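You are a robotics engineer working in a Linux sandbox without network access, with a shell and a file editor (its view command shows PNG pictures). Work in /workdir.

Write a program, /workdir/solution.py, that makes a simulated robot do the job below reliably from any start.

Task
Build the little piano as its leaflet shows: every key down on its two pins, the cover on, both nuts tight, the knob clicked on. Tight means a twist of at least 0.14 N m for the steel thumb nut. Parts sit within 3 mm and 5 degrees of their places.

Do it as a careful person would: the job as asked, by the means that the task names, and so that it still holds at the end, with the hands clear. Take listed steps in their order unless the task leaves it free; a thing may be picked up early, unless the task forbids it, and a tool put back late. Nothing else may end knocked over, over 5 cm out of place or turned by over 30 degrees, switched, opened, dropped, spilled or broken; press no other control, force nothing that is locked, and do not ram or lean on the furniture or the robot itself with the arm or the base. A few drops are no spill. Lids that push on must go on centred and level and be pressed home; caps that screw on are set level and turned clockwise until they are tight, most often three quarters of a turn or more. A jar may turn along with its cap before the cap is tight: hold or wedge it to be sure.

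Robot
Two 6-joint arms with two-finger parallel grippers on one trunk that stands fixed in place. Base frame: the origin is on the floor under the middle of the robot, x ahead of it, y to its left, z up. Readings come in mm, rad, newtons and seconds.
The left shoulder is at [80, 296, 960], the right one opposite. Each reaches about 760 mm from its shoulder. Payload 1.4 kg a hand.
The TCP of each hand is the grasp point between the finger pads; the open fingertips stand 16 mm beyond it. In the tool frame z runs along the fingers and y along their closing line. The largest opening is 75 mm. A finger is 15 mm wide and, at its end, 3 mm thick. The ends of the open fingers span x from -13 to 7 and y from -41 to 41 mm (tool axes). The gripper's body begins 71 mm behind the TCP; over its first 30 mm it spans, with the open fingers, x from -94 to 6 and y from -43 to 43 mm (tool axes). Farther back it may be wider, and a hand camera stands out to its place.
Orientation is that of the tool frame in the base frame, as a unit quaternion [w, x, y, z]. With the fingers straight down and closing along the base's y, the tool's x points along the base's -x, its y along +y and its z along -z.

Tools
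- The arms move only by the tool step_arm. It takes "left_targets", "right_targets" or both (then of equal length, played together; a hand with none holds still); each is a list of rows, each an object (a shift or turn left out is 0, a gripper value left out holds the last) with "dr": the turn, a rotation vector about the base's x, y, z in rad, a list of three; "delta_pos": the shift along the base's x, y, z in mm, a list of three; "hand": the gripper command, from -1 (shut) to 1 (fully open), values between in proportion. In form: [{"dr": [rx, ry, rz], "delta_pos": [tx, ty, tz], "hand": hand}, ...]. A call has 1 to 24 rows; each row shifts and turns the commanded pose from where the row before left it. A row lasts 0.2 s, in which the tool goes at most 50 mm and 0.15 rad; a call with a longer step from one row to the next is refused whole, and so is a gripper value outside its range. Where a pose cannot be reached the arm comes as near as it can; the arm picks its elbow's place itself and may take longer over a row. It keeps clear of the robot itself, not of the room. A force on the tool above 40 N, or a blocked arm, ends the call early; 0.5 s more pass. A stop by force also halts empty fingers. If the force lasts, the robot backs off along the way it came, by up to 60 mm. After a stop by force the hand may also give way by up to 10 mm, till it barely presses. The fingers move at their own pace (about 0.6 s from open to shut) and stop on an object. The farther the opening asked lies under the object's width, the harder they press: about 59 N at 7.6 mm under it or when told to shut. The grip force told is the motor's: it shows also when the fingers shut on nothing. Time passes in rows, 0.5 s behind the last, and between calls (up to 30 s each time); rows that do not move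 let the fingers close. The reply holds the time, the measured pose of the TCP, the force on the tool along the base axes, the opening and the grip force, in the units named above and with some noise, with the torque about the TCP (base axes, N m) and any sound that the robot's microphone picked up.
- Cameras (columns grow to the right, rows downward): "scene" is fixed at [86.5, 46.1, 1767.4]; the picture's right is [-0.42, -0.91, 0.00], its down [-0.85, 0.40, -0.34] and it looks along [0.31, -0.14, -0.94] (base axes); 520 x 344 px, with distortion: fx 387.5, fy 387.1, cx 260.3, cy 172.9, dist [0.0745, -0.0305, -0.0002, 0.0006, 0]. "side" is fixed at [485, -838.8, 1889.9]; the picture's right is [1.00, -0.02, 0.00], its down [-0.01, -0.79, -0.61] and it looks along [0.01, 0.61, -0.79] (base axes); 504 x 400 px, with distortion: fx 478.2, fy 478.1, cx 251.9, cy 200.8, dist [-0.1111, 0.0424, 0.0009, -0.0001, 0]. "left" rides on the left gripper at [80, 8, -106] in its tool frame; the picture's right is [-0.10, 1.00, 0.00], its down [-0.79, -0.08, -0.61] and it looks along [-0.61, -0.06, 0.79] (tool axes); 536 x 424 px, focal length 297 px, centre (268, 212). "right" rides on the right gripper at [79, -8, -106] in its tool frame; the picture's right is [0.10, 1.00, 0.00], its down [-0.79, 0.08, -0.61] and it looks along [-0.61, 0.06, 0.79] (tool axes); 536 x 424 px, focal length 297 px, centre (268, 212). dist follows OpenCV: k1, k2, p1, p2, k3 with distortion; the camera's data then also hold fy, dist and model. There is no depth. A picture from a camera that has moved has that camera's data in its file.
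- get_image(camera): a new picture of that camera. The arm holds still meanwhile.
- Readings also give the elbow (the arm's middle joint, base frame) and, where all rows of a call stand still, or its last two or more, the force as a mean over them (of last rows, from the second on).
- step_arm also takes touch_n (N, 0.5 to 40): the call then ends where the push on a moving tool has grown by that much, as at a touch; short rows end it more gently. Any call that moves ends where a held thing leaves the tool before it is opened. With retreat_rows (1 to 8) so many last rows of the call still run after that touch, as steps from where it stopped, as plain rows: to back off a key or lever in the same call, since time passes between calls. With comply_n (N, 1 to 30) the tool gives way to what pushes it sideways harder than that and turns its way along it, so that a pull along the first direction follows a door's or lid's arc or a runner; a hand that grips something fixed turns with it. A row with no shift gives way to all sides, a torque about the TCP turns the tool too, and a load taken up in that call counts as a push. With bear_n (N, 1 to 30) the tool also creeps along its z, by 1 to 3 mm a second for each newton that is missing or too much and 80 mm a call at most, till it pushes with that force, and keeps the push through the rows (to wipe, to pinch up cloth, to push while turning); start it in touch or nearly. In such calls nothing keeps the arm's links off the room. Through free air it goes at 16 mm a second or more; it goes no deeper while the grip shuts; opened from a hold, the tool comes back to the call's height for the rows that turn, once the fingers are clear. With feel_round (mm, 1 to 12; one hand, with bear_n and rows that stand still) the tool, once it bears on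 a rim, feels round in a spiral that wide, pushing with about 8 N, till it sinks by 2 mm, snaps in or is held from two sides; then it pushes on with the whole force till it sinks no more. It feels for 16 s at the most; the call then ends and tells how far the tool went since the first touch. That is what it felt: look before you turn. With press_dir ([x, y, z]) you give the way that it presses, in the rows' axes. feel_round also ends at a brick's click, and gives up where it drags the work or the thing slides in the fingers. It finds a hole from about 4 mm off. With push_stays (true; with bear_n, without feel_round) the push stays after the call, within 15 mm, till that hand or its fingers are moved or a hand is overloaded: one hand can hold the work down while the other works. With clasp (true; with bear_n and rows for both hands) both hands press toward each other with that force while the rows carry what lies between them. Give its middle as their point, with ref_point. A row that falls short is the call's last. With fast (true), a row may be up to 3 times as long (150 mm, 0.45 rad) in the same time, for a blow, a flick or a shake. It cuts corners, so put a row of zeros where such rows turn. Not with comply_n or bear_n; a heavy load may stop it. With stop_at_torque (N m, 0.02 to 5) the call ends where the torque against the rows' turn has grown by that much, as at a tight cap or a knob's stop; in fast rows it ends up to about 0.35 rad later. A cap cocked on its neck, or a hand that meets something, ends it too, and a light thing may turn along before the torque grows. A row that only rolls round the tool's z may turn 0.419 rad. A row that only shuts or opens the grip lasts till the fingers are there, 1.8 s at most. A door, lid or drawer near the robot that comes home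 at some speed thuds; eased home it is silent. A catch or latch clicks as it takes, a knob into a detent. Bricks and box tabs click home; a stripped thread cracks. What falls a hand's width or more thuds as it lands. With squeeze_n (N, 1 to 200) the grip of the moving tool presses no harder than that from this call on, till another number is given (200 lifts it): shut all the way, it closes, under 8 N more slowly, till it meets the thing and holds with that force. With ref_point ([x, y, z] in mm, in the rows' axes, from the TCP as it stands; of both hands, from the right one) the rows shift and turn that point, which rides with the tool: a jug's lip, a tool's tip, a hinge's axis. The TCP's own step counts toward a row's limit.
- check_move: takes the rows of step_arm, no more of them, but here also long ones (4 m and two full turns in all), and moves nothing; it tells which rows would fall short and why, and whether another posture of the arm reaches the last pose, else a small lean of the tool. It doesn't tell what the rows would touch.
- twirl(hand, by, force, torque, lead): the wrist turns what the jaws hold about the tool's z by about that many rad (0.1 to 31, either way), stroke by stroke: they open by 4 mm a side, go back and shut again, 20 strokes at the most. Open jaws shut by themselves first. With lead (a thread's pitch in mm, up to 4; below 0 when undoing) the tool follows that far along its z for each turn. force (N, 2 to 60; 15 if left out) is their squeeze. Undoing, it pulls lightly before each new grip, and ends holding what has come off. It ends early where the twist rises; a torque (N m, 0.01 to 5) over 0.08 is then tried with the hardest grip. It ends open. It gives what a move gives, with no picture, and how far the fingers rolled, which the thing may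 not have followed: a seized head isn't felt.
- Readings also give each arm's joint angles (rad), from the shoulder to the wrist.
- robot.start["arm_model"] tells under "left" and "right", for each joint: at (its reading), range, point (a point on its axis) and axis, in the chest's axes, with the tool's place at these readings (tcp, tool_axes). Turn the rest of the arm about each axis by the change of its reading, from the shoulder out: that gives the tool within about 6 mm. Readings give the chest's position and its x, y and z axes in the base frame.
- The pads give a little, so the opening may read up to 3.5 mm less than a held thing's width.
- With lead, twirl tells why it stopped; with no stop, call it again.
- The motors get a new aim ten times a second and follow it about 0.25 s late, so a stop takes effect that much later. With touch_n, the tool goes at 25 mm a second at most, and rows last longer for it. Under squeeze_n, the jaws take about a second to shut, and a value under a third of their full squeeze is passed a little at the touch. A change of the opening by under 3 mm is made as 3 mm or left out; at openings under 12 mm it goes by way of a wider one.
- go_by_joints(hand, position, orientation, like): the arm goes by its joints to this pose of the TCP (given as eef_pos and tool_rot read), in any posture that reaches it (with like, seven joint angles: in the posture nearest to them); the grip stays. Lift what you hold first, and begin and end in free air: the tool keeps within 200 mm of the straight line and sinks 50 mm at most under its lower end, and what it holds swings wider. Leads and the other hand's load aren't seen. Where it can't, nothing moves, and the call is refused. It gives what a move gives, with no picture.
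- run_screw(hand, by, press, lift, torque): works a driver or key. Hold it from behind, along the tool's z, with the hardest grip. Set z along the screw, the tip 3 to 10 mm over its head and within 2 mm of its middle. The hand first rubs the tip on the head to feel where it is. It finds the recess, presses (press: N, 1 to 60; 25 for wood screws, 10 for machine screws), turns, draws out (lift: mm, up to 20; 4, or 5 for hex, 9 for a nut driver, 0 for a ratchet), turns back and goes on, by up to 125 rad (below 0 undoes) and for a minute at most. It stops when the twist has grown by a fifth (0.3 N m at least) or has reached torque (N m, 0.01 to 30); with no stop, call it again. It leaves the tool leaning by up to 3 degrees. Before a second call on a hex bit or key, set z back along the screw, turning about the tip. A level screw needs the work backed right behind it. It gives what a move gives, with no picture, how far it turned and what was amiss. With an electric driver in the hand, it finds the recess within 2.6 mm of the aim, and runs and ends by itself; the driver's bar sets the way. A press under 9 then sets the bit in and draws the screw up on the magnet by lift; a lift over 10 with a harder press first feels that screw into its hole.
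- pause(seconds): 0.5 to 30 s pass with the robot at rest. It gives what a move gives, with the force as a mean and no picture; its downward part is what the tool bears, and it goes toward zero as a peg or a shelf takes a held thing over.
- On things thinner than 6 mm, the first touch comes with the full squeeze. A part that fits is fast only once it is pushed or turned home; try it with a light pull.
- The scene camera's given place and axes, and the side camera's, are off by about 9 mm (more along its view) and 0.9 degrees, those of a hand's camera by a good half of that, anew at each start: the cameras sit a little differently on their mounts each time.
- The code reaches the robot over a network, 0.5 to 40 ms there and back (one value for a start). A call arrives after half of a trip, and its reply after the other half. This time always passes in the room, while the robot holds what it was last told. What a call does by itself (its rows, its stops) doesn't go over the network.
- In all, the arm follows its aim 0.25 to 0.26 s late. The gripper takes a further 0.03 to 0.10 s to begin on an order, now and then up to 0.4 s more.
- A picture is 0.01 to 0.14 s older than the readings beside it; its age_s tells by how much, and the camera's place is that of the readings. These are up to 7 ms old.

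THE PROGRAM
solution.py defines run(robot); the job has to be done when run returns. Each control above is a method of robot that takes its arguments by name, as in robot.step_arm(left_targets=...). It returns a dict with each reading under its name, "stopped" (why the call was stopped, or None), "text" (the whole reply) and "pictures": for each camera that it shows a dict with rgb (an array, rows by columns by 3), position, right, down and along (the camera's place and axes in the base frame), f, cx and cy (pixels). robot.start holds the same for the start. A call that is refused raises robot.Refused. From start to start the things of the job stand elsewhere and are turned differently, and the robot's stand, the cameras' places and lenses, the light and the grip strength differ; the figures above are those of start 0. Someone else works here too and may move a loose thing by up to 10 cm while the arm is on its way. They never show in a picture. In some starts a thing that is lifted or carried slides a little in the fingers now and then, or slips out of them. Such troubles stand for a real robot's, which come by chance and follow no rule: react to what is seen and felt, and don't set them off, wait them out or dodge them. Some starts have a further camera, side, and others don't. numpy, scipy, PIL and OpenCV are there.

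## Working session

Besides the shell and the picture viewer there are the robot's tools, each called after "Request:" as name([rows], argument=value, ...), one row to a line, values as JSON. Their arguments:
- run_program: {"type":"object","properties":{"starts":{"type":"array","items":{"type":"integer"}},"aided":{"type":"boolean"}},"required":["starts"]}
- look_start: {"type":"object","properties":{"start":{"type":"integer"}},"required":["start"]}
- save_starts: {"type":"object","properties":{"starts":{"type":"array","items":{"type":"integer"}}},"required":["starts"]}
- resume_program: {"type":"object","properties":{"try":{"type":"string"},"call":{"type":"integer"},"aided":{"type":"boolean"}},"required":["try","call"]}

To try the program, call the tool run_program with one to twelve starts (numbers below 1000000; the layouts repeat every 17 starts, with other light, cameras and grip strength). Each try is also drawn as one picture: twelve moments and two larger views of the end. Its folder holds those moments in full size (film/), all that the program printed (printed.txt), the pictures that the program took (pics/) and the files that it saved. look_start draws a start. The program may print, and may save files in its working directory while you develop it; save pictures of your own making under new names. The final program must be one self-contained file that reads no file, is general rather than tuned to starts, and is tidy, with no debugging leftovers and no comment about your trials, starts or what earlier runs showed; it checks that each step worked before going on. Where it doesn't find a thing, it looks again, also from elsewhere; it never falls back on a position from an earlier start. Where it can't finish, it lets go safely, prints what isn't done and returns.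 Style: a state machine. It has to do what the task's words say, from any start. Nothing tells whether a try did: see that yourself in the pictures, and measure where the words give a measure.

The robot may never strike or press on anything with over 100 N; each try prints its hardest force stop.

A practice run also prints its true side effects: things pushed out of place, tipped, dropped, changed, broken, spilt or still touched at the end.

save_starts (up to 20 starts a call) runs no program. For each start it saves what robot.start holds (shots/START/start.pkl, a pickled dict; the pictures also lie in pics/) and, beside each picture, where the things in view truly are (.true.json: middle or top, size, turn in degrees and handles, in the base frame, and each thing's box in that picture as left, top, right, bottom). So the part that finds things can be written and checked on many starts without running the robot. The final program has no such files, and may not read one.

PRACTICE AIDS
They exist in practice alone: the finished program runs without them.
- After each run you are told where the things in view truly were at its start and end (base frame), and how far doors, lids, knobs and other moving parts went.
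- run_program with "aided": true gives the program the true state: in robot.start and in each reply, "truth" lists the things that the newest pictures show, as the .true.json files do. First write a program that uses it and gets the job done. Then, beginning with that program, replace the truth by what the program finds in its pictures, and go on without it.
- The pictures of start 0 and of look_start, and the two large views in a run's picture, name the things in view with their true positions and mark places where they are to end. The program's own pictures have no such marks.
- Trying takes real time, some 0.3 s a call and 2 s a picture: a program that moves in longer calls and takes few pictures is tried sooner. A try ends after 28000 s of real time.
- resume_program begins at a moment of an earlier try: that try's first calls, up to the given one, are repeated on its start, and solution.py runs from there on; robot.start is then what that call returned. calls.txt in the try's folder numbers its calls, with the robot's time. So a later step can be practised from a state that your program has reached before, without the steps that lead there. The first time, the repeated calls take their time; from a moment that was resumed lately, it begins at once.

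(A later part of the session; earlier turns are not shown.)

Request:
run_program(starts=[80,81,82,83,84,85,86,87,88,89,90,91])

```text
start 80: the program ran to its end; ended at 2471 s after 1554 calls; force stops 0; side effects: none; picture: runs/024_start80/film.png
truly, at the start (base frame, mm): red piano case middle [548.0, 23.0, 766.0], turned 157.0 degrees; white piano key middle [504.0, -298.0, 746.0], turned -110.0 degrees; white piano key middle [318.0, -40.0, 746.0], turned -42.0 degrees; white piano key middle [591.0, -356.0, 746.0], turned 121.0 degrees; white piano key middle [367.0, 168.0, 746.0], turned 132.0 degrees; white piano key middle [416.0, -103.0, 746.0], turned -47.0 degrees; white piano key middle [533.0, -202.0, 746.0], turned 35.0 degrees; white piano key middle [289.0, 9.0, 746.0], turned -42.0 degrees; white piano key middle [364.0, -81.0, 746.0], turned -48.0 degrees; black piano key middle [406.0, 313.0, 750.0], turned -115.0 degrees; black piano key middle [380.0, 87.0, 750.0], turned -46.0 degrees; black piano key middle [215.0, 156.0, 750.0], turned -94.0 degrees; black piano key middle [330.0, 290.0, 750.0], turned 87.0 degrees; black piano key middle [224.0, 11.0, 750.0], turned -57.0 degrees; grey key cover middle [733.0, -163.0, 747.0], turned -33.0 degrees; steel thumb nut middle [379.0, -194.0, 747.0], turned -1.0 degrees
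truly, at the end (base frame, mm): red piano case middle [388.0, 122.0, 766.0], turned 126.0 degrees; white piano key middle [392.0, 119.0, 760.0], turned 125.0 degrees; white piano key middle [416.0, 85.0, 760.0], turned 125.0 degrees; white piano key middle [355.0, 170.0, 760.0], turned 125.0 degrees; white piano key middle [429.0, 68.0, 760.0], turned 125.0 degrees; white piano key middle [367.0, 153.0, 760.0], turned 125.0 degrees; white piano key middle [380.0, 136.0, 760.0], turned 124.0 degrees; white piano key middle [404.0, 102.0, 760.0], turned 125.0 degrees; white piano key middle [343.0, 186.0, 760.0], turned 124.0 degrees; black piano key middle [395.0, 83.0, 764.0], turned 126.0 degrees; black piano key middle [371.0, 117.0, 764.0], turned 125.0 degrees; black piano key middle [345.0, 151.0, 764.0], turned 126.0 degrees; black piano key middle [408.0, 66.0, 764.0], turned 126.0 degrees; black piano key middle [358.0, 134.0, 764.0], turned 126.0 degrees; grey key cover middle [352.0, 103.0, 774.0], turned 126.0 degrees; steel thumb nut middle [407.0, 25.0, 788.0], turned 103.0 degrees
[1554 3688s] END count 17 troubles 0

start 81: the program ran to its end; ended at 2462 s after 1551 calls; force stops 0; side effects: none; picture: runs/024_start81/film.png
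truly, at the start (base frame, mm): red piano case middle [519.0, 120.0, 766.0], turned -135.0 degrees; white piano key middle [696.0, -253.0, 746.0], turned 84.0 degrees; white piano key middle [364.0, -4.0, 746.0], turned -32.0 degrees; white piano key middle [440.0, -195.0, 746.0], turned -133.0 degrees; white piano key middle [286.0, 16.0, 746.0], turned 127.0 degrees; white piano key middle [575.0, -58.0, 746.0], turned -46.0 degrees; white piano key middle [566.0, -282.0, 746.0], turned -96.0 degrees; white piano key middle [279.0, 252.0, 746.0], turned -151.0 degrees; white piano key middle [483.0, -56.0, 746.0], turned 131.0 degrees; black piano key middle [402.0, 297.0, 750.0], turned 145.0 degrees; black piano key middle [425.0, 248.0, 750.0], turned -47.0 degrees; black piano key middle [388.0, 375.0, 750.0], turned 1.0 degrees; black piano key middle [264.0, 99.0, 750.0], turned 69.0 degrees; black piano key middle [399.0, 168.0, 750.0], turned 145.0 degrees; grey key cover middle [724.0, -1.0, 747.0], turned 127.0 degrees; steel thumb nut middle [701.0, -103.0, 747.0], turned -17.0 degrees
truly, at the end (base frame, mm): red piano case middle [403.0, 158.0, 766.0], turned -122.0 degrees; white piano key middle [405.0, 162.0, 760.0], turned -124.0 degrees; white piano key middle [427.0, 198.0, 760.0], turned -123.0 degrees; white piano key middle [372.0, 109.0, 760.0], turned -124.0 degrees; white piano key middle [438.0, 215.0, 760.0], turned -122.0 degrees; white piano key middle [394.0, 144.0, 760.0], turned -123.0 degrees; white piano key middle [383.0, 126.0, 760.0], turned -124.0 degrees; white piano key middle [416.0, 180.0, 760.0], turned -123.0 degrees; white piano key middle [361.0, 91.0, 760.0], turned -123.0 degrees; black piano key middle [404.0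, 125.0, 764.0], turned -124.0 degrees; black piano key middle [448.0, 197.0, 764.0], turned -123.0 degrees; black piano key middle [437.0, 179.0, 764.0], turned -124.0 degrees; black piano key middle [393.0, 107.0, 764.0], turned -124.0 degrees; black piano key middle [415.0, 143.0, 764.0], turned -124.0 degrees; grey key cover middle [435.0, 130.0, 774.0], turned -122.0 degrees; steel thumb nut middle [384.0, 48.0, 788.0], turned 46.0 degrees
[1551 3928s] END count 17 troubles 0

start 82: the program ran to its end; ended at 2491 s after 1549 calls; force stops 0; side effects: none; picture: runs/024_start82/film.png
truly, at the start (base frame, mm): red piano case middle [537.0, 55.0, 766.0], turned -48.0 degrees; white piano key middle [641.0, -266.0, 746.0], turned -132.0 degrees; white piano key middle [293.0, 198.0, 746.0], turned -131.0 degrees; white piano key middle [401.0, -159.0, 746.0], turned -137.0 degrees; white piano key middle [299.0, 78.0, 746.0], turned -44.0 degrees; white piano key middle [433.0, -62.0, 746.0], turned -46.0 degrees; white piano key middle [492.0, -119.0, 746.0], turned -48.0 degrees; white piano key middle [349.0, 31.0, 746.0], turned -26.0 degrees; white piano key middle [400.0, -26.0, 746.0], turned -38.0 degrees; black piano key middle [245.0, 78.0, 750.0], turned -53.0 degrees; black piano key middle [602.0, 172.0, 750.0], turned -146.0 degrees; black piano key middle [382.0, 315.0, 750.0], turned 134.0 degrees; black piano key middle [449.0, 275.0, 750.0], turned 140.0 degrees; black piano key middle [227.0, 174.0, 750.0], turned -157.0 degrees; grey key cover middle [773.0, -126.0, 747.0], turned -64.0 degrees; steel thumb nut middle [502.0, -244.0, 747.0], turned -153.0 degrees
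truly, at the end (base frame, mm): red piano case middle [391.0, 18.0, 766.0], turned -91.0 degrees; white piano key middle [390.0, 21.0, 760.0], turned -90.0 degrees; white piano key middle [391.0, 62.0, 760.0], turned -89.0 degrees; white piano key middle [391.0, 42.0, 760.0], turned -90.0 degrees; white piano key middle [392.0, 84.0, 760.0], turned -90.0 degrees; white piano key middle [390.0, -22.0, 760.0], turned -89.0 degrees; white piano key middle [390.0, -1.0, 760.0], turned -89.0 degrees; white piano key middle [389.0, -42.0, 760.0], turned -90.0 degrees; white piano key middle [389.0, -63.0, 760.0], turned -90.0 degrees; black piano key middle [409.0, -11.0, 764.0], turned -89.0 degrees; black piano key middle [410.0, 73.0, 764.0], turned -90.0 degrees; black piano key middle [410.0, 52.0, 764.0], turned -90.0 degrees; black piano key middle [408.0, -32.0, 764.0], turned -89.0 degrees; black piano key middle [409.0, 10.0, 764.0], turned -90.0 degrees; grey key cover middle [434.0, 11.0, 774.0], turned -91.0 degrees; steel thumb nut middle [435.0, 106.0, 788.0], turned -48.0 degrees
[1549 3809s] END count 17 troubles 0

start 83: the program ran to its end; ended at 3060 s after 1725 calls; force stops 0; side effects: none; picture: runs/024_start83/film.png
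truly, at the start (base frame, mm): red piano case middle [514.0, 104.0, 766.0], turned -56.0 degrees; white piano key middle [397.0, -109.0, 746.0], turned -39.0 degrees; white piano key middle [302.0, 20.0, 746.0], turned -42.0 degrees; white piano key middle [532.0, -123.0, 746.0], turned -27.0 degrees; white piano key middle [203.0, 65.0, 746.0], turned -39.0 degrees; white piano key middle [346.0, -86.0, 746.0], turned -35.0 degrees; white piano key middle [442.0, -131.0, 746.0], turned -41.0 degrees; white piano key middle [231.0, 23.0, 746.0], turned -51.0 degrees; white piano key middle [332.0, -20.0, 746.0], turned -42.0 degrees; black piano key middle [262.0, 310.0, 750.0], turned 28.0 degrees; black piano key middle [401.0, 341.0, 750.0], turned 47.0 degrees; black piano key middle [297.0, 148.0, 750.0], turned -112.0 degrees; black piano key middle [374.0, 79.0, 750.0], turned 50.0 degrees; black piano key middle [197.0, 174.0, 750.0], turned -53.0 degrees; grey key cover middle [685.0, -95.0, 747.0], turned 131.0 degrees; steel thumb nut middle [561.0, -261.0, 747.0], turned -151.0 degrees
truly, at the end (base frame, mm): red piano case middle [402.0, 178.0, 766.0], turned -98.0 degrees; white piano key middle [410.0, 243.0, 760.0], turned -96.0 degrees; white piano key middle [396.0, 139.0, 760.0], turned -96.0 degrees; white piano key middle [404.0, 201.0, 760.0], turned -96.0 degrees; white piano key middle [401.0, 180.0, 760.0], turned -96.0 degrees; white piano key middle [407.0, 222.0, 760.0], turned -96.0 degrees; white piano key middle [399.0, 159.0, 760.0], turned -96.0 degrees; white piano key middle [393.0, 118.0, 760.0], turned -97.0 degrees; white piano key middle [390.0, 97.0, 760.0], turned -97.0 degrees; black piano key middle [424.0, 209.0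, 764.0], turned -97.0 degrees; black piano key middle [416.0, 147.0, 764.0], turned -96.0 degrees; black piano key middle [427.0, 230.0, 764.0], turned -96.0 degrees; black piano key middle [418.0, 168.0, 764.0], turned -96.0 degrees; black piano key middle [413.0, 126.0, 764.0], turned -96.0 degrees; grey key cover middle [443.0, 166.0, 774.0], turned -98.0 degrees; steel thumb nut middle [429.0, 70.0, 788.0], turned -102.0 degrees
[1725 4768s] END count 17 troubles 0

start 84: the program ran to its end; ended at 2036 s after 1377 calls; force stops 0; side effects: none; picture: runs/024_start84/film.png
truly, at the start (base frame, mm): red piano case middle [480.0, -371.0, 766.0], turned -88.0 degrees; white piano key middle [373.0, -670.0, 746.0], turned 91.0 degrees; white piano key middle [279.0, -303.0, 746.0], turned -82.0 degrees; white piano key middle [214.0, -651.0, 746.0], turned 100.0 degrees; white piano key middle [273.0, -190.0, 746.0], turned -98.0 degrees; white piano key middle [250.0, -421.0, 746.0], turned -90.0 degrees; white piano key middle [250.0, -525.0, 746.0], turned -91.0 degrees; white piano key middle [289.0, -246.0, 746.0], turned 77.0 degrees; white piano key middle [319.0, -367.0, 746.0], turned -92.0 degrees; black piano key middle [518.0, -168.0, 750.0], turned -105.0 degrees; black piano key middle [442.0, -189.0, 750.0], turned 8.0 degrees; black piano key middle [551.0, -96.0, 750.0], turned 64.0 degrees; black piano key middle [257.0, -36.0, 750.0], turned -122.0 degrees; black piano key middle [272.0, -132.0, 750.0], turned -94.0 degrees; grey key cover middle [415.0, -600.0, 747.0], turned 0.0 degrees; steel thumb nut middle [235.0, -591.0, 747.0], turned 52.0 degrees
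truly, at the end (base frame, mm): red piano case middle [449.0, -335.0, 766.0], turned -88.0 degrees; white piano key middle [449.0, -332.0, 760.0], turned -87.0 degrees; white piano key middle [450.0, -354.0, 760.0], turned -86.0 degrees; white piano key middle [448.0, -312.0, 760.0], turned -86.0 degrees; white piano key middle [446.0, -269.0, 760.0], turned -87.0 degrees; white piano key middle [450.0, -375.0, 760.0], turned -86.0 degrees; white piano key middle [447.0, -290.0, 760.0], turned -87.0 degrees; white piano key middle [451.0, -395.0, 760.0], turned -86.0 degrees; white piano key middle [452.0, -416.0, 760.0], turned -87.0 degrees; black piano key middle [465.0, -279.0, 764.0], turned -87.0 degrees; black piano key middle [466.0, -300.0, 764.0], turned -88.0 degrees; black piano key middle [468.0, -342.0, 764.0], turned -87.0 degrees; black piano key middle [469.0, -363.0, 764.0], turned -87.0 degrees; black piano key middle [470.0, -384.0, 764.0], turned -86.0 degrees; grey key cover middle [491.0, -339.0, 774.0], turned -88.0 degrees; steel thumb nut middle [487.0, -244.0, 788.0], turned 147.0 degrees
[1377 3588s] END count 17 troubles 0

start 85: the program ran to its end; ended at 2262 s after 1453 calls; force stops 0; side effects: none; picture: runs/024_start85/film.png
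truly, at the start (base frame, mm): red piano case middle [548.0, 106.0, 766.0], turned -46.0 degrees; white piano key middle [655.0, -247.0, 746.0], turned -32.0 degrees; white piano key middle [362.0, 8.0, 746.0], turned -46.0 degrees; white piano key middle [450.0, -24.0, 746.0], turned -43.0 degrees; white piano key middle [273.0, 53.0, 746.0], turned -48.0 degrees; white piano key middle [632.0, -36.0, 746.0], turned 126.0 degrees; white piano key middle [766.0, -120.0, 746.0], turned -74.0 degrees; white piano key middle [322.0, 30.0, 746.0], turned -52.0 degrees; white piano key middle [388.0, -32.0, 746.0], turned -45.0 degrees; black piano key middle [469.0, 240.0, 750.0], turned -44.0 degrees; black piano key middle [239.0, 271.0, 750.0], turned -55.0 degrees; black piano key middle [197.0, 113.0, 750.0], turned 42.0 degrees; black piano key middle [333.0, 317.0, 750.0], turned 157.0 degrees; black piano key middle [498.0, -52.0, 750.0], turned -75.0 degrees; grey key cover middle [621.0, -140.0, 747.0], turned 48.0 degrees; steel thumb nut middle [521.0, -104.0, 747.0], turned -130.0 degrees
truly, at the end (base frame, mm): red piano case middle [396.0, 202.0, 766.0], turned -89.0 degrees; white piano key middle [395.0, 204.0, 760.0], turned -87.0 degrees; white piano key middle [395.0, 246.0, 760.0], turned -87.0 degrees; white piano key middle [396.0, 141.0, 760.0], turned -88.0 degrees; white piano key middle [394.0, 267.0, 760.0], turned -88.0 degrees; white piano key middle [396.0, 183.0, 760.0], turned -87.0 degrees; white piano key middle [396.0, 162.0, 760.0], turned -87.0 degrees; white piano key middle [395.0, 225.0, 760.0], turned -87.0 degrees; white piano key middle [396.0, 121.0, 760.0], turned -88.0 degrees; black piano key middle [412.0, 257.0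, 764.0], turned -87.0 degrees; black piano key middle [414.0, 173.0, 764.0], turned -87.0 degrees; black piano key middle [415.0, 152.0, 764.0], turned -87.0 degrees; black piano key middle [414.0, 194.0, 764.0], turned -88.0 degrees; black piano key middle [413.0, 236.0, 764.0], turned -87.0 degrees; grey key cover middle [437.0, 196.0, 774.0], turned -89.0 degrees; steel thumb nut middle [439.0, 99.0, 788.0], turned -149.0 degrees
[1453 3647s] END count 17 troubles 0

start 86: the program ran to its end; ended at 2276 s after 1361 calls; force stops 0; side effects: none; picture: runs/024_start86/film.png
truly, at the start (base frame, mm): red piano case middle [508.0, -52.0, 766.0], turned -89.0 degrees; white piano key middle [400.0, -234.0, 746.0], turned 98.0 degrees; white piano key middle [362.0, 50.0, 746.0], turned -91.0 degrees; white piano key middle [331.0, -349.0, 746.0], turned -136.0 degrees; white piano key middle [350.0, 143.0, 746.0], turned -93.0 degrees; white piano key middle [361.0, -101.0, 746.0], turned -89.0 degrees; white piano key middle [278.0, -217.0, 746.0], turned -165.0 degrees; white piano key middle [362.0, 100.0, 746.0], turned -88.0 degrees; white piano key middle [358.0, -9.0, 746.0], turned -82.0 degrees; black piano key middle [552.0, 212.0, 750.0], turned -170.0 degrees; black piano key middle [618.0, 152.0, 750.0], turned 175.0 degrees; black piano key middle [464.0, 224.0, 750.0], turned 12.0 degrees; black piano key middle [496.0, 313.0, 750.0], turned 93.0 degrees; black piano key middle [349.0, 213.0, 750.0], turned -25.0 degrees; grey key cover middle [575.0, -309.0, 747.0], turned -54.0 degrees; steel thumb nut middle [273.0, 79.0, 747.0], turned -94.0 degrees
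truly, at the end (base frame, mm): red piano case middle [395.0, -67.0, 766.0], turned -72.0 degrees; white piano key middle [394.0, -65.0, 760.0], turned -70.0 degrees; white piano key middle [381.0, -25.0, 760.0], turned -71.0 degrees; white piano key middle [413.0, -125.0, 760.0], turned -71.0 degrees; white piano key middle [374.0, -4.0, 760.0], turned -71.0 degrees; white piano key middle [400.0, -85.0, 760.0], turned -70.0 degrees; white piano key middle [407.0, -105.0, 760.0], turned -70.0 degrees; white piano key middle [387.0, -45.0, 760.0], turned -71.0 degrees; white piano key middle [419.0, -144.0, 760.0], turned -71.0 degrees; black piano key middle [395.0, -8.0, 764.0], turned -71.0 degrees; black piano key middle [415.0, -69.0, 764.0], turned -70.0 degrees; black piano key middle [427.0, -109.0, 764.0], turned -70.0 degrees; black piano key middle [421.0, -89.0, 764.0], turned -70.0 degrees; black piano key middle [402.0, -28.0, 764.0], turned -72.0 degrees; grey key cover middle [438.0, -61.0, 774.0], turned -72.0 degrees; steel thumb nut middle [407.0, 31.0, 788.0], turned -22.0 degrees
[1361 3869s] END count 17 troubles 0

start 87: the program ran to its end; ended at 2249 s after 1486 calls; force stops 0; side effects: none; picture: runs/024_start87/film.png
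truly, at the start (base frame, mm): red piano case middle [463.0, -182.0, 766.0], turned -83.0 degrees; white piano key middle [241.0, -312.0, 746.0], turned -90.0 degrees; white piano key middle [281.0, -156.0, 746.0], turned -87.0 degrees; white piano key middle [266.0, -545.0, 746.0], turned 7.0 degrees; white piano key middle [284.0, -48.0, 746.0], turned -103.0 degrees; white piano key middle [231.0, -264.0, 746.0], turned -80.0 degrees; white piano key middle [351.0, -406.0, 746.0], turned 168.0 degrees; white piano key middle [264.0, -105.0, 746.0], turned -83.0 degrees; white piano key middle [259.0, -203.0, 746.0], turned -87.0 degrees; black piano key middle [171.0, -150.0, 750.0], turned 3.0 degrees; black piano key middle [616.0, -10.0, 750.0], turned 121.0 degrees; black piano key middle [403.0, 15.0, 750.0], turned -168.0 degrees; black piano key middle [375.0, 122.0, 750.0], turned -66.0 degrees; black piano key middle [292.0, 4.0, 750.0], turned -93.0 degrees; grey key cover middle [501.0, -443.0, 747.0], turned -81.0 degrees; steel thumb nut middle [197.0, -513.0, 747.0], turned 158.0 degrees
truly, at the end (base frame, mm): red piano case middle [405.0, -201.0, 766.0], turned -82.0 degrees; white piano key middle [404.0, -197.0, 760.0], turned -83.0 degrees; white piano key middle [407.0, -219.0, 760.0], turned -82.0 degrees; white piano key middle [413.0, -261.0, 760.0], turned -81.0 degrees; white piano key middle [395.0, -135.0, 760.0], turned -82.0 degrees; white piano key middle [410.0, -239.0, 760.0], turned -82.0 degrees; white piano key middle [398.0, -156.0, 760.0], turned -82.0 degrees; white piano key middle [401.0, -177.0, 760.0], turned -82.0 degrees; white piano key middle [415.0, -282.0, 760.0], turned -81.0 degrees; black piano key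 middle [427.0, -227.0, 764.0], turned -82.0 degrees; black piano key middle [429.0, -248.0, 764.0], turned -81.0 degrees; black piano key middle [424.0, -206.0, 764.0], turned -82.0 degrees; black piano key middle [415.0, -143.0, 764.0], turned -83.0 degrees; black piano key middle [418.0, -164.0, 764.0], turned -82.0 degrees; grey key cover middle [447.0, -201.0, 774.0], turned -82.0 degrees; steel thumb nut middle [434.0, -107.0, 788.0], turned -129.0 degrees
[1486 3510s] END count 17 troubles 0

start 88: the program ran to its end; ended at 2362 s after 1484 calls; force stops 0; side effects: none; picture: runs/024_start88/film.png
truly, at the start (base frame, mm): red piano case middle [564.0, 114.0, 766.0], turned -44.0 degrees; white piano key middle [473.0, -27.0, 746.0], turned -43.0 degrees; white piano key middle [412.0, 59.0, 746.0], turned -47.0 degrees; white piano key middle [631.0, -148.0, 746.0], turned -119.0 degrees; white piano key middle [329.0, 128.0, 746.0], turned -65.0 degrees; white piano key middle [434.0, 6.0, 746.0], turned -51.0 degrees; white piano key middle [507.0, -97.0, 746.0], turned -47.0 degrees; white piano key middle [376.0, 85.0, 746.0], turned -42.0 degrees; white piano key middle [349.0, -40.0, 746.0], turned 42.0 degrees; black piano key middle [346.0, 388.0, 750.0], turned -34.0 degrees; black piano key middle [385.0, 244.0, 750.0], turned 153.0 degrees; black piano key middle [482.0, 291.0, 750.0], turned -165.0 degrees; black piano key middle [480.0, 396.0, 750.0], turned -47.0 degrees; black piano key middle [427.0, 197.0, 750.0], turned -74.0 degrees; grey key cover middle [726.0, -30.0, 747.0], turned 52.0 degrees; steel thumb nut middle [601.0, -206.0, 747.0], turned 161.0 degrees
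truly, at the end (base frame, mm): red piano case middle [406.0, 52.0, 766.0], turned -88.0 degrees; white piano key middle [406.0, 57.0, 760.0], turned -89.0 degrees; white piano key middle [405.0, 98.0, 760.0], turned -89.0 degrees; white piano key middle [407.0, -8.0, 760.0], turned -87.0 degrees; white piano key middle [404.0, 118.0, 760.0], turned -89.0 degrees; white piano key middle [407.0, 13.0, 760.0], turned -87.0 degrees; white piano key middle [406.0, 34.0, 760.0], turned -88.0 degrees; white piano key middle [405.0, 77.0, 760.0], turned -89.0 degrees; white piano key middle [408.0, -29.0, 760.0], turned -88.0 degrees; black piano key middle [423.0, 88.0, 764.0], turned -88.0 degrees; black piano key middle [425.0, 3.0, 764.0], turned -87.0 degrees; black piano key middle [425.0, 25.0, 764.0], turned -88.0 degrees; black piano key middle [424.0, 46.0, 764.0], turned -90.0 degrees; black piano key middle [422.0, 108.0, 764.0], turned -88.0 degrees; grey key cover middle [449.0, 46.0, 774.0], turned -88.0 degrees; steel thumb nut middle [446.0, 142.0, 788.0], turned -146.0 degrees
[1484 3688s] END count 17 troubles 0

start 89: the program ran to its end; ended at 2340 s after 1524 calls; force stops 0; side effects: none; picture: runs/024_start89/film.png
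truly, at the start (base frame, mm): red piano case middle [519.0, 86.0, 766.0], turned -49.0 degrees; white piano key middle [476.0, -126.0, 746.0], turned -40.0 degrees; white piano key middle [374.0, 8.0, 746.0], turned -45.0 degrees; white piano key middle [661.0, -2.0, 746.0], turned -37.0 degrees; white piano key middle [249.0, 80.0, 746.0], turned -37.0 degrees; white piano key middle [446.0, -59.0, 746.0], turned -51.0 degrees; white piano key middle [557.0, -170.0, 746.0], turned 134.0 degrees; white piano key middle [310.0, 48.0, 746.0], turned -61.0 degrees; white piano key middle [391.0, -38.0, 746.0], turned -47.0 degrees; black piano key middle [393.0, 180.0, 750.0], turned -39.0 degrees; black piano key middle [360.0, 229.0, 750.0], turned -28.0 degrees; black piano key middle [507.0, 294.0, 750.0], turned -61.0 degrees; black piano key middle [350.0, 343.0, 750.0], turned 90.0 degrees; black piano key middle [245.0, 223.0, 750.0], turned -101.0 degrees; grey key cover middle [716.0, -219.0, 747.0], turned 176.0 degrees; steel thumb nut middle [724.0, -38.0, 747.0], turned 152.0 degrees
truly, at the end (base frame, mm): red piano case middle [417.0, 28.0, 766.0], turned -101.0 degrees; white piano key middle [417.0, 30.0, 760.0], turned -99.0 degrees; white piano key middle [425.0, 72.0, 760.0], turned -100.0 degrees; white piano key middle [405.0, -31.0, 760.0], turned -100.0 degrees; white piano key middle [429.0, 93.0, 760.0], turned -100.0 degrees; white piano key middle [413.0, 9.0, 760.0], turned -99.0 degrees; white piano key middle [409.0, -11.0, 760.0], turned -99.0 degrees; white piano key middle [421.0, 51.0, 760.0], turned -99.0 degrees; white piano key middle [401.0, -52.0, 760.0], turned -100.0 degrees; black piano key middle [433.0, 17.0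, 764.0], turned -99.0 degrees; black piano key middle [445.0, 80.0, 764.0], turned -101.0 degrees; black piano key middle [441.0, 59.0, 764.0], turned -100.0 degrees; black piano key middle [429.0, -4.0, 764.0], turned -99.0 degrees; black piano key middle [426.0, -24.0, 764.0], turned -99.0 degrees; grey key cover middle [456.0, 13.0, 774.0], turned -101.0 degrees; steel thumb nut middle [439.0, -81.0, 788.0], turned 67.0 degrees
[1524 3881s] END count 17 troubles 0

start 90: the program ran to its end; ended at 2085 s after 1388 calls; force stops 0; side effects: none; picture: runs/024_start90/film.png
truly, at the start (base frame, mm): red piano case middle [534.0, 134.0, 766.0], turned -55.0 degrees; white piano key middle [422.0, -64.0, 746.0], turned -47.0 degrees; white piano key middle [304.0, 94.0, 746.0], turned 136.0 degrees; white piano key middle [508.0, -136.0, 746.0], turned -60.0 degrees; white piano key middle [256.0, 115.0, 746.0], turned -43.0 degrees; white piano key middle [419.0, -6.0, 746.0], turned -41.0 degrees; white piano key middle [630.0, -152.0, 746.0], turned -75.0 degrees; white piano key middle [270.0, -28.0, 746.0], turned 43.0 degrees; white piano key middle [359.0, 32.0, 746.0], turned -59.0 degrees; black piano key middle [376.0, 356.0, 750.0], turned 28.0 degrees; black piano key middle [354.0, 307.0, 750.0], turned 49.0 degrees; black piano key middle [204.0, 210.0, 750.0], turned 120.0 degrees; black piano key middle [396.0, 258.0, 750.0], turned -47.0 degrees; black piano key middle [275.0, 210.0, 750.0], turned -30.0 degrees; grey key cover middle [725.0, 33.0, 747.0], turned 54.0 degrees; steel thumb nut middle [455.0, -98.0, 747.0], turned 32.0 degrees
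truly, at the end (base frame, mm): red piano case middle [396.0, 212.0, 766.0], turned -99.0 degrees; white piano key middle [406.0, 277.0, 760.0], turned -98.0 degrees; white piano key middle [403.0, 256.0, 760.0], turned -97.0 degrees; white piano key middle [399.0, 235.0, 760.0], turned -97.0 degrees; white piano key middle [396.0, 214.0, 760.0], turned -97.0 degrees; white piano key middle [393.0, 193.0, 760.0], turned -97.0 degrees; white piano key middle [390.0, 173.0, 760.0], turned -97.0 degrees; white piano key middle [386.0, 152.0, 760.0], turned -98.0 degrees; white piano key middle [383.0, 132.0, 760.0], turned -98.0 degrees; black piano key middle [413.0, 202.0, 764.0], turned -97.0 degrees; black piano key middle [410.0, 181.0, 764.0], turned -97.0 degrees; black piano key middle [406.0, 160.0, 764.0], turned -97.0 degrees; black piano key middle [422.0, 264.0, 764.0], turned -97.0 degrees; black piano key middle [420.0, 243.0, 764.0], turned -97.0 degrees; grey key cover middle [437.0, 198.0, 774.0], turned -99.0 degrees; steel thumb nut middle [452.0, 294.0, 794.0], turned 143.0 degrees
[1388 3157s] END count 17 troubles 0

start 91: the program ran to its end; ended at 2309 s after 1496 calls; force stops 0; side effects: none; picture: runs/024_start91/film.png
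truly, at the start (base frame, mm): red piano case middle [559.0, -14.0, 766.0], turned -47.0 degrees; white piano key middle [656.0, -147.0, 746.0], turned -65.0 degrees; white piano key middle [449.0, -121.0, 746.0], turned -47.0 degrees; white piano key middle [574.0, -272.0, 746.0], turned -46.0 degrees; white piano key middle [329.0, -37.0, 746.0], turned -41.0 degrees; white piano key middle [468.0, -168.0, 746.0], turned -46.0 degrees; white piano key middle [523.0, -252.0, 746.0], turned 134.0 degrees; white piano key middle [371.0, -53.0, 746.0], turned -42.0 degrees; white piano key middle [519.0, -185.0, 746.0], turned 131.0 degrees; black piano key middle [441.0, 87.0, 750.0], turned -42.0 degrees; black piano key middle [453.0, 172.0, 750.0], turned 158.0 degrees; black piano key middle [324.0, 184.0, 750.0], turned 50.0 degrees; black piano key middle [430.0, 229.0, 750.0], turned -42.0 degrees; black piano key middle [305.0, 22.0, 750.0], turned -80.0 degrees; grey key cover middle [770.0, -165.0, 747.0], turned -132.0 degrees; steel thumb nut middle [616.0, -325.0, 747.0], turned 86.0 degrees
truly, at the end (base frame, mm): red piano case middle [388.0, -16.0, 766.0], turned -75.0 degrees; white piano key middle [387.0, -14.0, 760.0], turned -74.0 degrees; white piano key middle [376.0, 27.0, 760.0], turned -73.0 degrees; white piano key middle [403.0, -74.0, 760.0], turned -74.0 degrees; white piano key middle [371.0, 48.0, 760.0], turned -74.0 degrees; white piano key middle [392.0, -34.0, 760.0], turned -73.0 degrees; white piano key middle [397.0, -54.0, 760.0], turned -73.0 degrees; white piano key middle [382.0, 6.0, 760.0], turned -73.0 degrees; white piano key middle [408.0, -94.0, 760.0], turned -74.0 degrees; black piano key middle [391.0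, 42.0, 764.0], turned -73.0 degrees; black piano key middle [418.0, -59.0, 764.0], turned -73.0 degrees; black piano key middle [407.0, -18.0, 764.0], turned -74.0 degrees; black piano key middle [397.0, 22.0, 764.0], turned -73.0 degrees; black piano key middle [413.0, -39.0, 764.0], turned -73.0 degrees; grey key cover middle [431.0, -12.0, 774.0], turned -75.0 degrees; steel thumb nut middle [455.0, -105.0, 788.0], turned 21.0 degrees
[1496 3944s] END count 17 troubles 0
```

```bash
cd /workdir && for d in runs/024_start*; do echo "== $d"; grep -E "TROUBLE|wrench|screw|snap|measure|stopped" $d/notes.txt | cut -c1-190; done
```

```text
== runs/024_start80
[952 1842s] TROUBLE FERRY 12 the fingers did not get down beside the black key
[968 1892s] TROUBLE FERRY 12 the fingers did not get down beside the black key
[1150 2160s]   measure 1.4
[1313 2726s]   stopped: step_arm stopped in row 22 (left hand): the torque grew by the amount asked; the commanded pose is now the measured one
[1329 2805s]   wrench 0.26 idle 0.04 [0.06, 0.14, 0.16, 0.13, 0.14, 0.18, 0.21, 0.23, 0.28, 0.24, 0.25, 0.32, 0.26, 0.32] 
[1331 2812s]   screw True 
[1333 2814s]   measure 0.96
[1488 3513s]   stopped: step_arm stopped in row 19 (left hand): the torque grew by the amount asked; the commanded pose is now the measured one
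[1500 3575s]   wrench 0.25 idle 0.02 [0.01, -0.07, -0.01, -0.02, 0.09, 0.14, 0.17, 0.23, 0.21, 0.23, 0.22, 0.26, 0.22, 0.33] 
[1502 3582s]   screw True 
[1504 3584s]   measure 2.2
[1549 3680s]   snap True snap
== runs/024_start81
[1064 2095s]   stopped: step_arm stopped in row 6 (right hand): the held thing left the tool; the commanded pose is now the measured one
[1065 2095s] TROUBLE SET_DOWN 13 the cover slipped out of the fingers
[1122 2167s]   measure 1.12
[1287 3049s]   stopped: step_arm stopped in row 21 (left hand): the torque grew by the amount asked; the commanded pose is now the measured one
[1300 3115s]   wrench 0.06 idle 0.04 [-0.04, 0.01, 0.02, 0.05, 0.04, 0.11, 0.1, 0.09, 0.12, 0.09, 0.1, 0.06, 0.12, 0.04] 
[1306 3139s]   stopped: step_arm stopped in row 3 (left hand): the torque grew by the amount asked; the commanded pose is now the measured one
[1316 3186s]   wrench 0.25 idle 0.04 [-0.02, -0.08, -0.09, 0.02, -0.02, 0.12, 0.17, 0.23, 0.26, 0.24, 0.32, 0.28, 0.28] 
[1318 3193s]   screw True 
[1320 3195s]   measure 1.58
[1480 3778s]   stopped: step_arm stopped in row 22 (left hand): the torque grew by the amount asked; the commanded pose is now the measured one
[1493 3816s]   wrench 0.24 idle 0.03 [-0.09, -0.05, -0.03, 0.09, 0.12, 0.16, 0.23, 0.23, 0.22, 0.25, 0.24, 0.22, 0.27, 0.31] 
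[1495 3821s]   screw True 
[1497 3822s]   measure 2.06
[1547 3922s]   snap True snap
== runs/024_start82
[1156 2295s]   measure 0.7
[1275 2558s]   stopped: step_arm stopped in row 23 (left hand): the torque grew by the amount asked; the commanded pose is now the measured one
[1293 2647s]   wrench 0.05 idle 0.04 [0.03, 0.06, 0.01, 0.04, 0.02, 0.06, 0.07, 0.07, 0.02, 0.04, 0.12, 0.04, 0.08, 0.03] 
[1341 2971s]   stopped: step_arm stopped in row 8 (left hand): the torque grew by the amount asked; the commanded pose is now the measured one
[1363 3065s]   wrench 0.21 idle 0.03 [0.15, 0.18, 0.16, 0.19, 0.2, 0.25, 0.2, 0.24, 0.19, 0.28, 0.24, 0.2, 0.18, 0.16] 
[1365 3072s]   screw True 
[1367 3074s]   measure 0.88
[1481 3676s]   stopped: step_arm stopped in row 21 (right hand): the torque grew by the amount asked; the commanded pose is now the measured one
[1492 3712s]   wrench 0.24 idle 0.04 [-0.01, 0.04, -0.06, 0.01, 0.02, 0.1, 0.12, 0.21, 0.24, 0.16, 0.24, 0.26, 0.33, 0.26] 
[1494 3717s]   screw True 
[1496 3718s]   measure 1.25
[1545 3803s]   snap True snap
== runs/024_start83
[301 900s] TROUBLE FERRY 3 the white key C/F is not where it was
[533 1463s] TROUBLE CHOOSE 5 no white key D/G/A was found
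[1226 2966s]   measure 0.89
[1405 3692s]   stopped: step_arm stopped in row 9 (left hand): the torque grew by the amount asked; the commanded pose is now the measured one
[1419 3760s]   wrench 0.01 idle 0.04 [-0.01, -0.02, 0.01, 0.05, 0.0, 0.06, 0.08, 0.01, 0.02, 0.03, 0.06, 0.04, 0.03, 0.02] 
[1473 4063s]   stopped: step_arm stopped in row 22 (left hand): the torque grew by the amount asked; the commanded pose is now the measured one
[1486 4120s]   wrench 0.25 idle 0.04 [-0.01, 0.01, -0.03, 0.09, 0.16, 0.14, 0.2, 0.21, 0.24, 0.26, 0.24, 0.26, 0.34, 0.28] 
[1488 4126s]   screw True 
[1490 4128s]   measure 2.08
[1646 4632s]   stopped: step_arm stopped in row 7 (left hand): the torque grew by the amount asked; the commanded pose is now the measured one
[1669 4694s]   wrench 0.24 idle 0.03 [0.17, 0.1, 0.09, 0.08, 0.07, 0.14, 0.14, 0.18, 0.25, 0.2, 0.24, 0.27, 0.27, 0.28] 
[1671 4698s]   screw True 
[1673 4700s]   measure 0.9
[1721 4763s]   snap True snap
== runs/024_start84
[1038 1781s]   measure 0.61
[1098 2084s]   stopped: step_arm stopped in row 12 (right hand): the torque grew by the amount asked; the commanded pose is now the measured one
[1111 2143s]   wrench -0.01 idle 0.08 [0.03, -0.01, 0.0, 0.04, 0.02, 0.09, 0.05, 0.07, 0.04, 0.05, 0.06, 0.04, 0.09, 0.05] 
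[1165 2486s]   stopped: step_arm stopped in row 10 (right hand): the torque grew by the amount asked; the commanded pose is now the measured one
[1179 2541s]   wrench 0.26 idle 0.06 [-0.08, -0.04, 0.08, 0.15, 0.17, 0.2, 0.22, 0.26, 0.24, 0.26, 0.25, 0.31, 0.32, 0.31] 
[1181 2547s]   screw True 
[1183 2549s]   measure 2.88
[1295 3322s]   stopped: step_arm stopped in row 22 (right hand): the torque grew by the amount asked; the commanded pose is now the measured one
[1308 3388s]   wrench 0.16 idle 0.03 [-0.04, 0.02, -0.04, 0.15, 0.12, 0.18, 0.14, 0.24, 0.15, 0.09, 0.09, 0.06, 0.09, 0.1] 
[1314 3421s]   stopped: step_arm stopped in row 3 (right hand): the torque grew by the amount asked; the commanded pose is now the measured one
[1319 3446s]   wrench 0.27 idle 0.03 [0.06, 0.09, 0.1, 0.02, -0.03, -0.01, 0.04, -0.09, -0.01, 0.02, 0.12, 0.29, 0.49] 
[1321 3453s]   screw True 
[1323 3456s]   measure 2.19
[1373 3578s]   snap True snap
== runs/024_start85
[268 757s] TROUBLE MOUNT 3 the fingers did not get down beside the white key C/F
[319 826s] TROUBLE FERRY 4 the fingers did not get down beside the white key D/G/A
[1057 2088s]   measure 1.08
[1208 2620s]   stopped: step_arm stopped in row 21 (left hand): the torque grew by the amount asked; the commanded pose is now the measured one
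[1221 2666s]   wrench 0.27 idle 0.04 [0.02, -0.01, 0.03, 0.11, 0.16, 0.22, 0.2, 0.29, 0.22, 0.26, 0.22, 0.29, 0.32, 0.33] 
[1223 2673s]   screw True 
[1225 2675s]   measure 0.7
[1380 3451s]   stopped: step_arm stopped in row 8 (left hand): the torque grew by the amount asked; the commanded pose is now the measured one
[1399 3521s]   wrench 0.18 idle 0.04 [-0.02, 0.02, 0.04, 0.19, 0.23, 0.23, 0.2, 0.17, 0.13, 0.08, 0.03, 0.06, 0.09, 0.08] 
[1401 3528s]   screw True 
[1403 3530s]   measure 0.95
[1449 3640s]   snap True snap
== runs/024_start86
[485 1023s] TROUBLE MOUNT 7 the top white key is not where it was
[1001 2116s]   measure 2.13
[1049 2219s]   stopped: step_arm stopped in row 12 (left hand): the torque grew by the amount asked; the commanded pose is now the measured one
[1064 2275s]   wrench 0.06 idle 0.05 [0.02, 0.07, 0.08, 0.08, 0.05, 0.09, 0.11, 0.1, 0.03, 0.09, 0.17, 0.05, 0.1, 0.11] 
[1134 2695s]   stopped: step_arm stopped in row 8 (left hand): the torque grew by the amount asked; the commanded pose is now the measured one
[1149 2767s]   wrench 0.24 idle 0.04 [0.02, 0.14, 0.18, 0.22, 0.28, 0.25, 0.22, 0.26, 0.28, 0.27, 0.28, 0.29, 0.23, 0.23] 
[1151 2775s]   screw True 
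[1153 2777s]   measure 0.26
[1265 3636s]   stopped: step_arm stopped in row 23 (right hand): the torque grew by the amount asked; the commanded pose is now the measured one
[1279 3687s]   wrench 0.16 idle 0.03 [0.0, -0.07, 0.09, 0.13, 0.12, 0.16, 0.18, 0.21, 0.18, 0.16, 0.2, 0.09, 0.12, 0.12] 
[1286 3705s]   stopped: step_arm stopped in row 3 (right hand): the torque grew by the amount asked; the commanded pose is now the measured one
[1296 3745s]   wrench 0.25 idle 0.03 [-0.06, -0.01, -0.02, -0.09, -0.08, -0.09, 0.05, 0.16, 0.18, 0.17, 0.25, 0.27, 0.29, 0.29] 
[1298 3750s]   screw True 
[1300 3752s]   measure 2.42
[1356 3859s]   snap True snap
== runs/024_start87
[1158 2123s]   measure 0.82
[1212 2260s]   stopped: step_arm stopped in row 13 (right hand): the torque grew by the amount asked; the commanded pose is now the measured one
[1230 2322s]   wrench 0.04 idle 0.04 [0.02, 0.05, 0.03, 0.07, 0.05, 0.02, 0.04, 0.06, 0.08, 0.07, 0.09, 0.09, 0.05, 0.01] 
[1292 2663s]   stopped: step_arm stopped in row 14 (right hand): the torque grew by the amount asked; the commanded pose is now the measured one
[1305 2714s]   wrench 0.29 idle 0.04 [-0.05, -0.06, -0.04, 0.08, 0.14, 0.15, 0.17, 0.21, 0.19, 0.23, 0.24, 0.27, 0.25, 0.47] 
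[1307 2721s]   screw True 
[1309 2723s]   measure 0.39
[1422 3333s]   stopped: step_arm stopped in row 23 (right hand): the torque grew by the amount asked; the commanded pose is now the measured one
[1434 3385s]   wrench 0.27 idle 0.02 [0.02, -0.04, -0.01, 0.02, 0.1, 0.14, 0.19, 0.15, 0.21, 0.23, 0.23, 0.31, 0.22, 0.34] 
[1436 3392s]   screw True 
[1438 3394s]   measure 0.84
[1481 3494s]   snap True snap
== runs/024_start88
[985 2057s]   measure 0.45
[1149 2564s]   stopped: step_arm stopped in row 21 (left hand): the torque grew by the amount asked; the commanded pose is now the measured one
[1164 2622s]   wrench 0.25 idle 0.03 [-0.08, 0.1, 0.16, 0.16, 0.17, 0.21, 0.25, 0.23, 0.22, 0.27, 0.27, 0.25, 0.28, 0.32] 
[1166 2628s]   screw True 
[1168 2630s]   measure 0.86
[1344 3072s]   stopped: step_arm stopped in row 15 (right hand): the torque grew by the amount asked; the commanded pose is now the measured one
[1357 3149s]   wrench 0.04 idle 0.04 [-0.09, -0.03, -0.01, 0.03, 0.06, 0.11, 0.06, 0.08, 0.07, 0.04, 0.1, 0.04, 0.09, 0.09] 
[1411 3497s]   stopped: step_arm stopped in row 18 (right hand): the torque grew by the amount asked; the commanded pose is now the measured one
[1425 3555s]   wrench 0.24 idle 0.04 [-0.04, -0.06, 0.11, 0.18, 0.17, 0.15, 0.22, 0.2, 0.23, 0.21, 0.26, 0.29, 0.27, 0.28] 
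[1427 3561s]   screw True 
[1429 3563s]   measure 0.77
[1480 3681s]   snap True snap
== runs/024_start89
[993 2088s]   measure 1.26
[1091 2246s]   stopped: step_arm stopped in row 11 (left hand): the torque grew by the amount asked; the commanded pose is now the measured one
[1108 2310s]   wrench 0.12 idle 0.03 [0.06, 0.07, 0.09, 0.12, 0.07, 0.17, 0.07, 0.04, 0.06, 0.12, 0.16, 0.15, 0.06, 0.08] 
[1178 2728s]   stopped: step_arm stopped in row 18 (left hand): the torque grew by the amount asked; the commanded pose is now the measured one
[1195 2805s]   wrench 0.23 idle 0.03 [0.16, 0.15, 0.19, 0.2, 0.23, 0.23, 0.26, 0.27, 0.26, 0.25, 0.24, 0.24, 0.23, 0.19] 
[1197 2813s]   screw True 
[1199 2816s]   measure 0.43
[1402 3459s]   stopped: step_arm stopped in row 13 (right hand): the torque grew by the amount asked; the commanded pose is now the measured one
[1415 3515s]   wrench 0.04 idle 0.04 [-0.04, 0.02, 0.0, 0.07, 0.09, 0.08, 0.04, 0.02, 0.05, 0.06, 0.02, 0.09, 0.03, 0.07] 
[1453 3728s]   stopped: step_arm stopped in row 8 (right hand): the torque grew by the amount asked; the commanded pose is now the measured one
[1465 3770s]   wrench 0.3 idle 0.04 [0.03, -0.06, -0.08, -0.02, 0.08, 0.18, 0.16, 0.18, 0.21, 0.25, 0.22, 0.25, 0.35, 0.4] 
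[1467 3775s]   screw True 
[1469 3777s]   measure 2.1
[1520 3875s]   snap True snap
== runs/024_start90
[1028 2123s]   measure 0.55
[1130 2274s]   stopped: step_arm stopped in row 10 (left hand): the torque grew by the amount asked; the commanded pose is now the measured one
[1148 2337s]   wrench 0.27 idle 0.04 [0.08, 0.06, 0.05, 0.06, 0.12, 0.17, 0.27, 0.2, 0.32, 0.27, 0.24, 0.28, 0.32, 0.35] 
[1150 2345s]   screw True 
[1152 2348s]   measure 5.27
[1234 2497s]   stopped: step_arm stopped in row 23 (left hand): the torque grew by the amount asked; the commanded pose is now the measured one
[1249 2558s]   wrench 0.15 idle 0.04 [-0.02, 0.02, 0.05, 0.09, 0.14, 0.19, 0.18, 0.19, 0.11, 0.13, 0.1, 0.14, 0.14, 0.12] 
[1313 2954s]   stopped: step_arm stopped in row 4 (left hand): the torque grew by the amount asked; the commanded pose is now the measured one
[1323 3001s]   wrench 0.25 idle 0.04 [-0.03, 0.0, 0.08, -0.04, 0.01, -0.06, 0.09, 0.21, 0.2, 0.27, 0.22, 0.29, 0.22, 0.36] 
[1325 3008s]   screw True 
[1327 3011s]   measure 0.76
[1384 3150s]   snap True snap
== runs/024_start91
[456 968s] TROUBLE FERRY 7 the top white key is not where it was
[1059 2081s]   measure 0.45
[1220 2606s]   wrench 0.03 idle 0.04 [0.02, 0.03, 0.01, 0.06, 0.05, 0.1, 0.06, 0.04, 0.03, 0.02, 0.02, 0.05, 0.04, 0.06] 
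[1234 2707s]   stopped: step_arm stopped in row 20 (left hand): the torque grew by the amount asked; the commanded pose is now the measured one
[1250 2777s]   wrench 0.22 idle 0.04 [0.09, 0.15, 0.18, 0.2, 0.21, 0.24, 0.26, 0.23, 0.27, 0.25, 0.23, 0.25, 0.17, 0.17] 
[1252 2784s]   screw True 
[1254 2786s]   measure 1.45
[1407 3729s]   stopped: step_arm stopped in row 10 (right hand): the torque grew by the amount asked; the commanded pose is now the measured one
[1422 3793s]   wrench 0.11 idle 0.06 [-0.04, 0.11, 0.08, 0.14, 0.12, 0.15, 0.18, 0.18, 0.12, 0.15, 0.16, 0.16, 0.19, 0.11] 
[1428 3814s]   stopped: step_arm stopped in row 5 (right hand): the torque grew by the amount asked; the commanded pose is now the measured one
[1434 3835s]   wrench 0.25 idle 0.06 [0.19, 0.11, 0.0, -0.06, -0.06, 0.02, -0.08, -0.01, 0.02, 0.17, 0.28, 0.31, 0.33] 
[1436 3840s]   screw True 
[1438 3842s]   measure 2.16
[1491 3934s]   snap True snap
```

```bash
cd /workdir && awk -F'[][ ]' '$2>=1028 && $2<=1153' runs/024_start90/notes.txt | cut -c1-200 | head -70; cat tr.py; cat pm2.py
```

```text
[1028 2123s]   measure 0.55
[1028 2123s]   leans [0.  1.  2.3 2.  2.1 1.3 1.4 0.9 0. ]
[1029 2124s] == ck 1029 CHOOSE 14
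[1029 2124s] FERRY nut [ 450. -101.] 0 R at [ 0.  0. 17.] yaw 107 tilt 0 [303. -22.]
[1046 2140s]   grasp w 19.2 off [0.3 0.6 0.6]
[1048 2143s]    held [-0.   0.1  0.4  0.   0.  -0. ] 19.2 - 0
[1051 2150s]    held = 19.2 - 0
[1082 2177s]   laid
[1083 2178s] == ck 1083 CHOOSE 14
[1083 2178s] MOUNT nut [302. -22.] -58 L at [ 0.  0. 17.] yaw 45 tilt 0 
[1101 2192s]   grasp w 19.4 off [-0.4 -0.8  0.6]
[1103 2195s]    held [ 0.1  0.1  0.5  0.  -0.  -0. ] 19.4 case 1
[1104 2196s] == ck 1104 TIGHTEN 14
[1106 2201s]    held = 19.4 case 13
[1108 2204s]    held = 19.4 case 11
[1121 2220s]    held = 19.4 case 11
[1121 2220s]   height [ 0.2  0.3  5.9 -0.3  0.  12.9] [0.4 5.9] [1.6 0.  5.5]
[1130 2274s]   stopped: step_arm stopped in row 10 (left hand): the torque grew by the amount asked; the commanded pose is now the measured one
[1148 2337s]   wrench 0.27 idle 0.04 [0.08, 0.06, 0.05, 0.06, 0.12, 0.17, 0.27, 0.2, 0.32, 0.27, 0.24, 0.28, 0.32, 0.35] 
[1150 2345s]   screw True 
[1152 2348s]   measure 5.27
[1153 2349s] == ck 1153 CHOOSE 15
[1153 2349s] FERRY nut [609. -64.] 0 R at [-4. -2. 18.] yaw 23 tilt 30 [349.  39.]
# tr.py run lo hi : per call true-ish tool position, commanded shift, force
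from dev import *
import re
d=glob.glob('runs/'+sys.argv[1]+'*')[0];lo,hi=int(sys.argv[2]),int(sys.argv[3]);L=pickle.load(open(d+'/log.pkl','rb'))
base=int(re.findall(r'\[(\d+)',open(d+'/notes.txt').read())[0]) if L[0][2]['time_s']>.01 else 0
cks=sorted((int(re.findall(r'ck(\d+)',f)[0]),f) for f in glob.glob(d+'/ck*.pkl'));f=([f for n,f in cks if n>=hi] or [cks[-1][1]])[0];m=restore(f);b=m.bench
for i in range(lo,hi+1):
    n,kw,o=L[i-base]
    if n=='get_image' or isinstance(o,str): print(i,n,o if isinstance(o,str) else '');continue
    side=kw.get('hand') or ('left' if 'left_targets' in kw else 'right');a=b.arms[side=='right'];a.read(o);rows=kw.get(side+'_targets',[])
    s=np.sum([r['delta_pos'] for r in rows],0) if rows else n
    tip=carry(a.tool,np.vstack([x[2:5] for x in finger_outlines(a.width)]))[:,2].min()-TABLE
    print(i,side[0],len(rows),np.round(s,1) if rows else n,a.tool[:3,3].round(1),'tip',round(tip,1),'w',a.width,'F',a.force.round(0),o['stopped'] or '')
# pm2.py cols scale run:lo-hi[:n] ... ; env CROP
from dev import *
ims=[];sc=float(sys.argv[2]);c=[int(x) for x in os.environ.get('CROP','0,0,536,424').split(',')]
for a in sys.argv[3:]:
    p=a.split(':');d=glob.glob('runs/*'+p[0])[-1] if not p[0].startswith('0') else glob.glob('runs/'+p[0]+'*')[0]
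    import re
    L=pickle.load(open(d+'/log.pkl','rb'));base=int(re.findall(r'\[(\d+)',open(d+'/notes.txt').read())[0]) if L[0][2]['time_s']>.01 else 0
    lo,hi=map(int,p[1].split('-'));K=[i for i in range(lo,min(hi+1,len(L)+base)) if L[i-base][0]=='get_image' and L[i-base][1]['camera'] in('left','right')]
    if len(p)>2: K=[K[j] for j in np.linspace(0,len(K)-1,int(p[2])).astype(int)]
    for i in K:
        rgb=list(L[i-base][2]['pictures'].values())[0]['rgb']
        im=cv2.rotate((255*(rgb[...,::-1]/255)**.75).astype(np.uint8),cv2.ROTATE_180)[c[1]:c[3],c[0]:c[2]];im=cv2.resize(im,None,fx=sc,fy=sc,interpolation=cv2.INTER_CUBIC);cv2.putText(im,f'{p[0][-2:]} {i}',(3,14),0,.5,(0,255,255),1);ims.append(im)
cv2.imwrite('v/a.png',mont(ims,int(sys.argv[1])))
```

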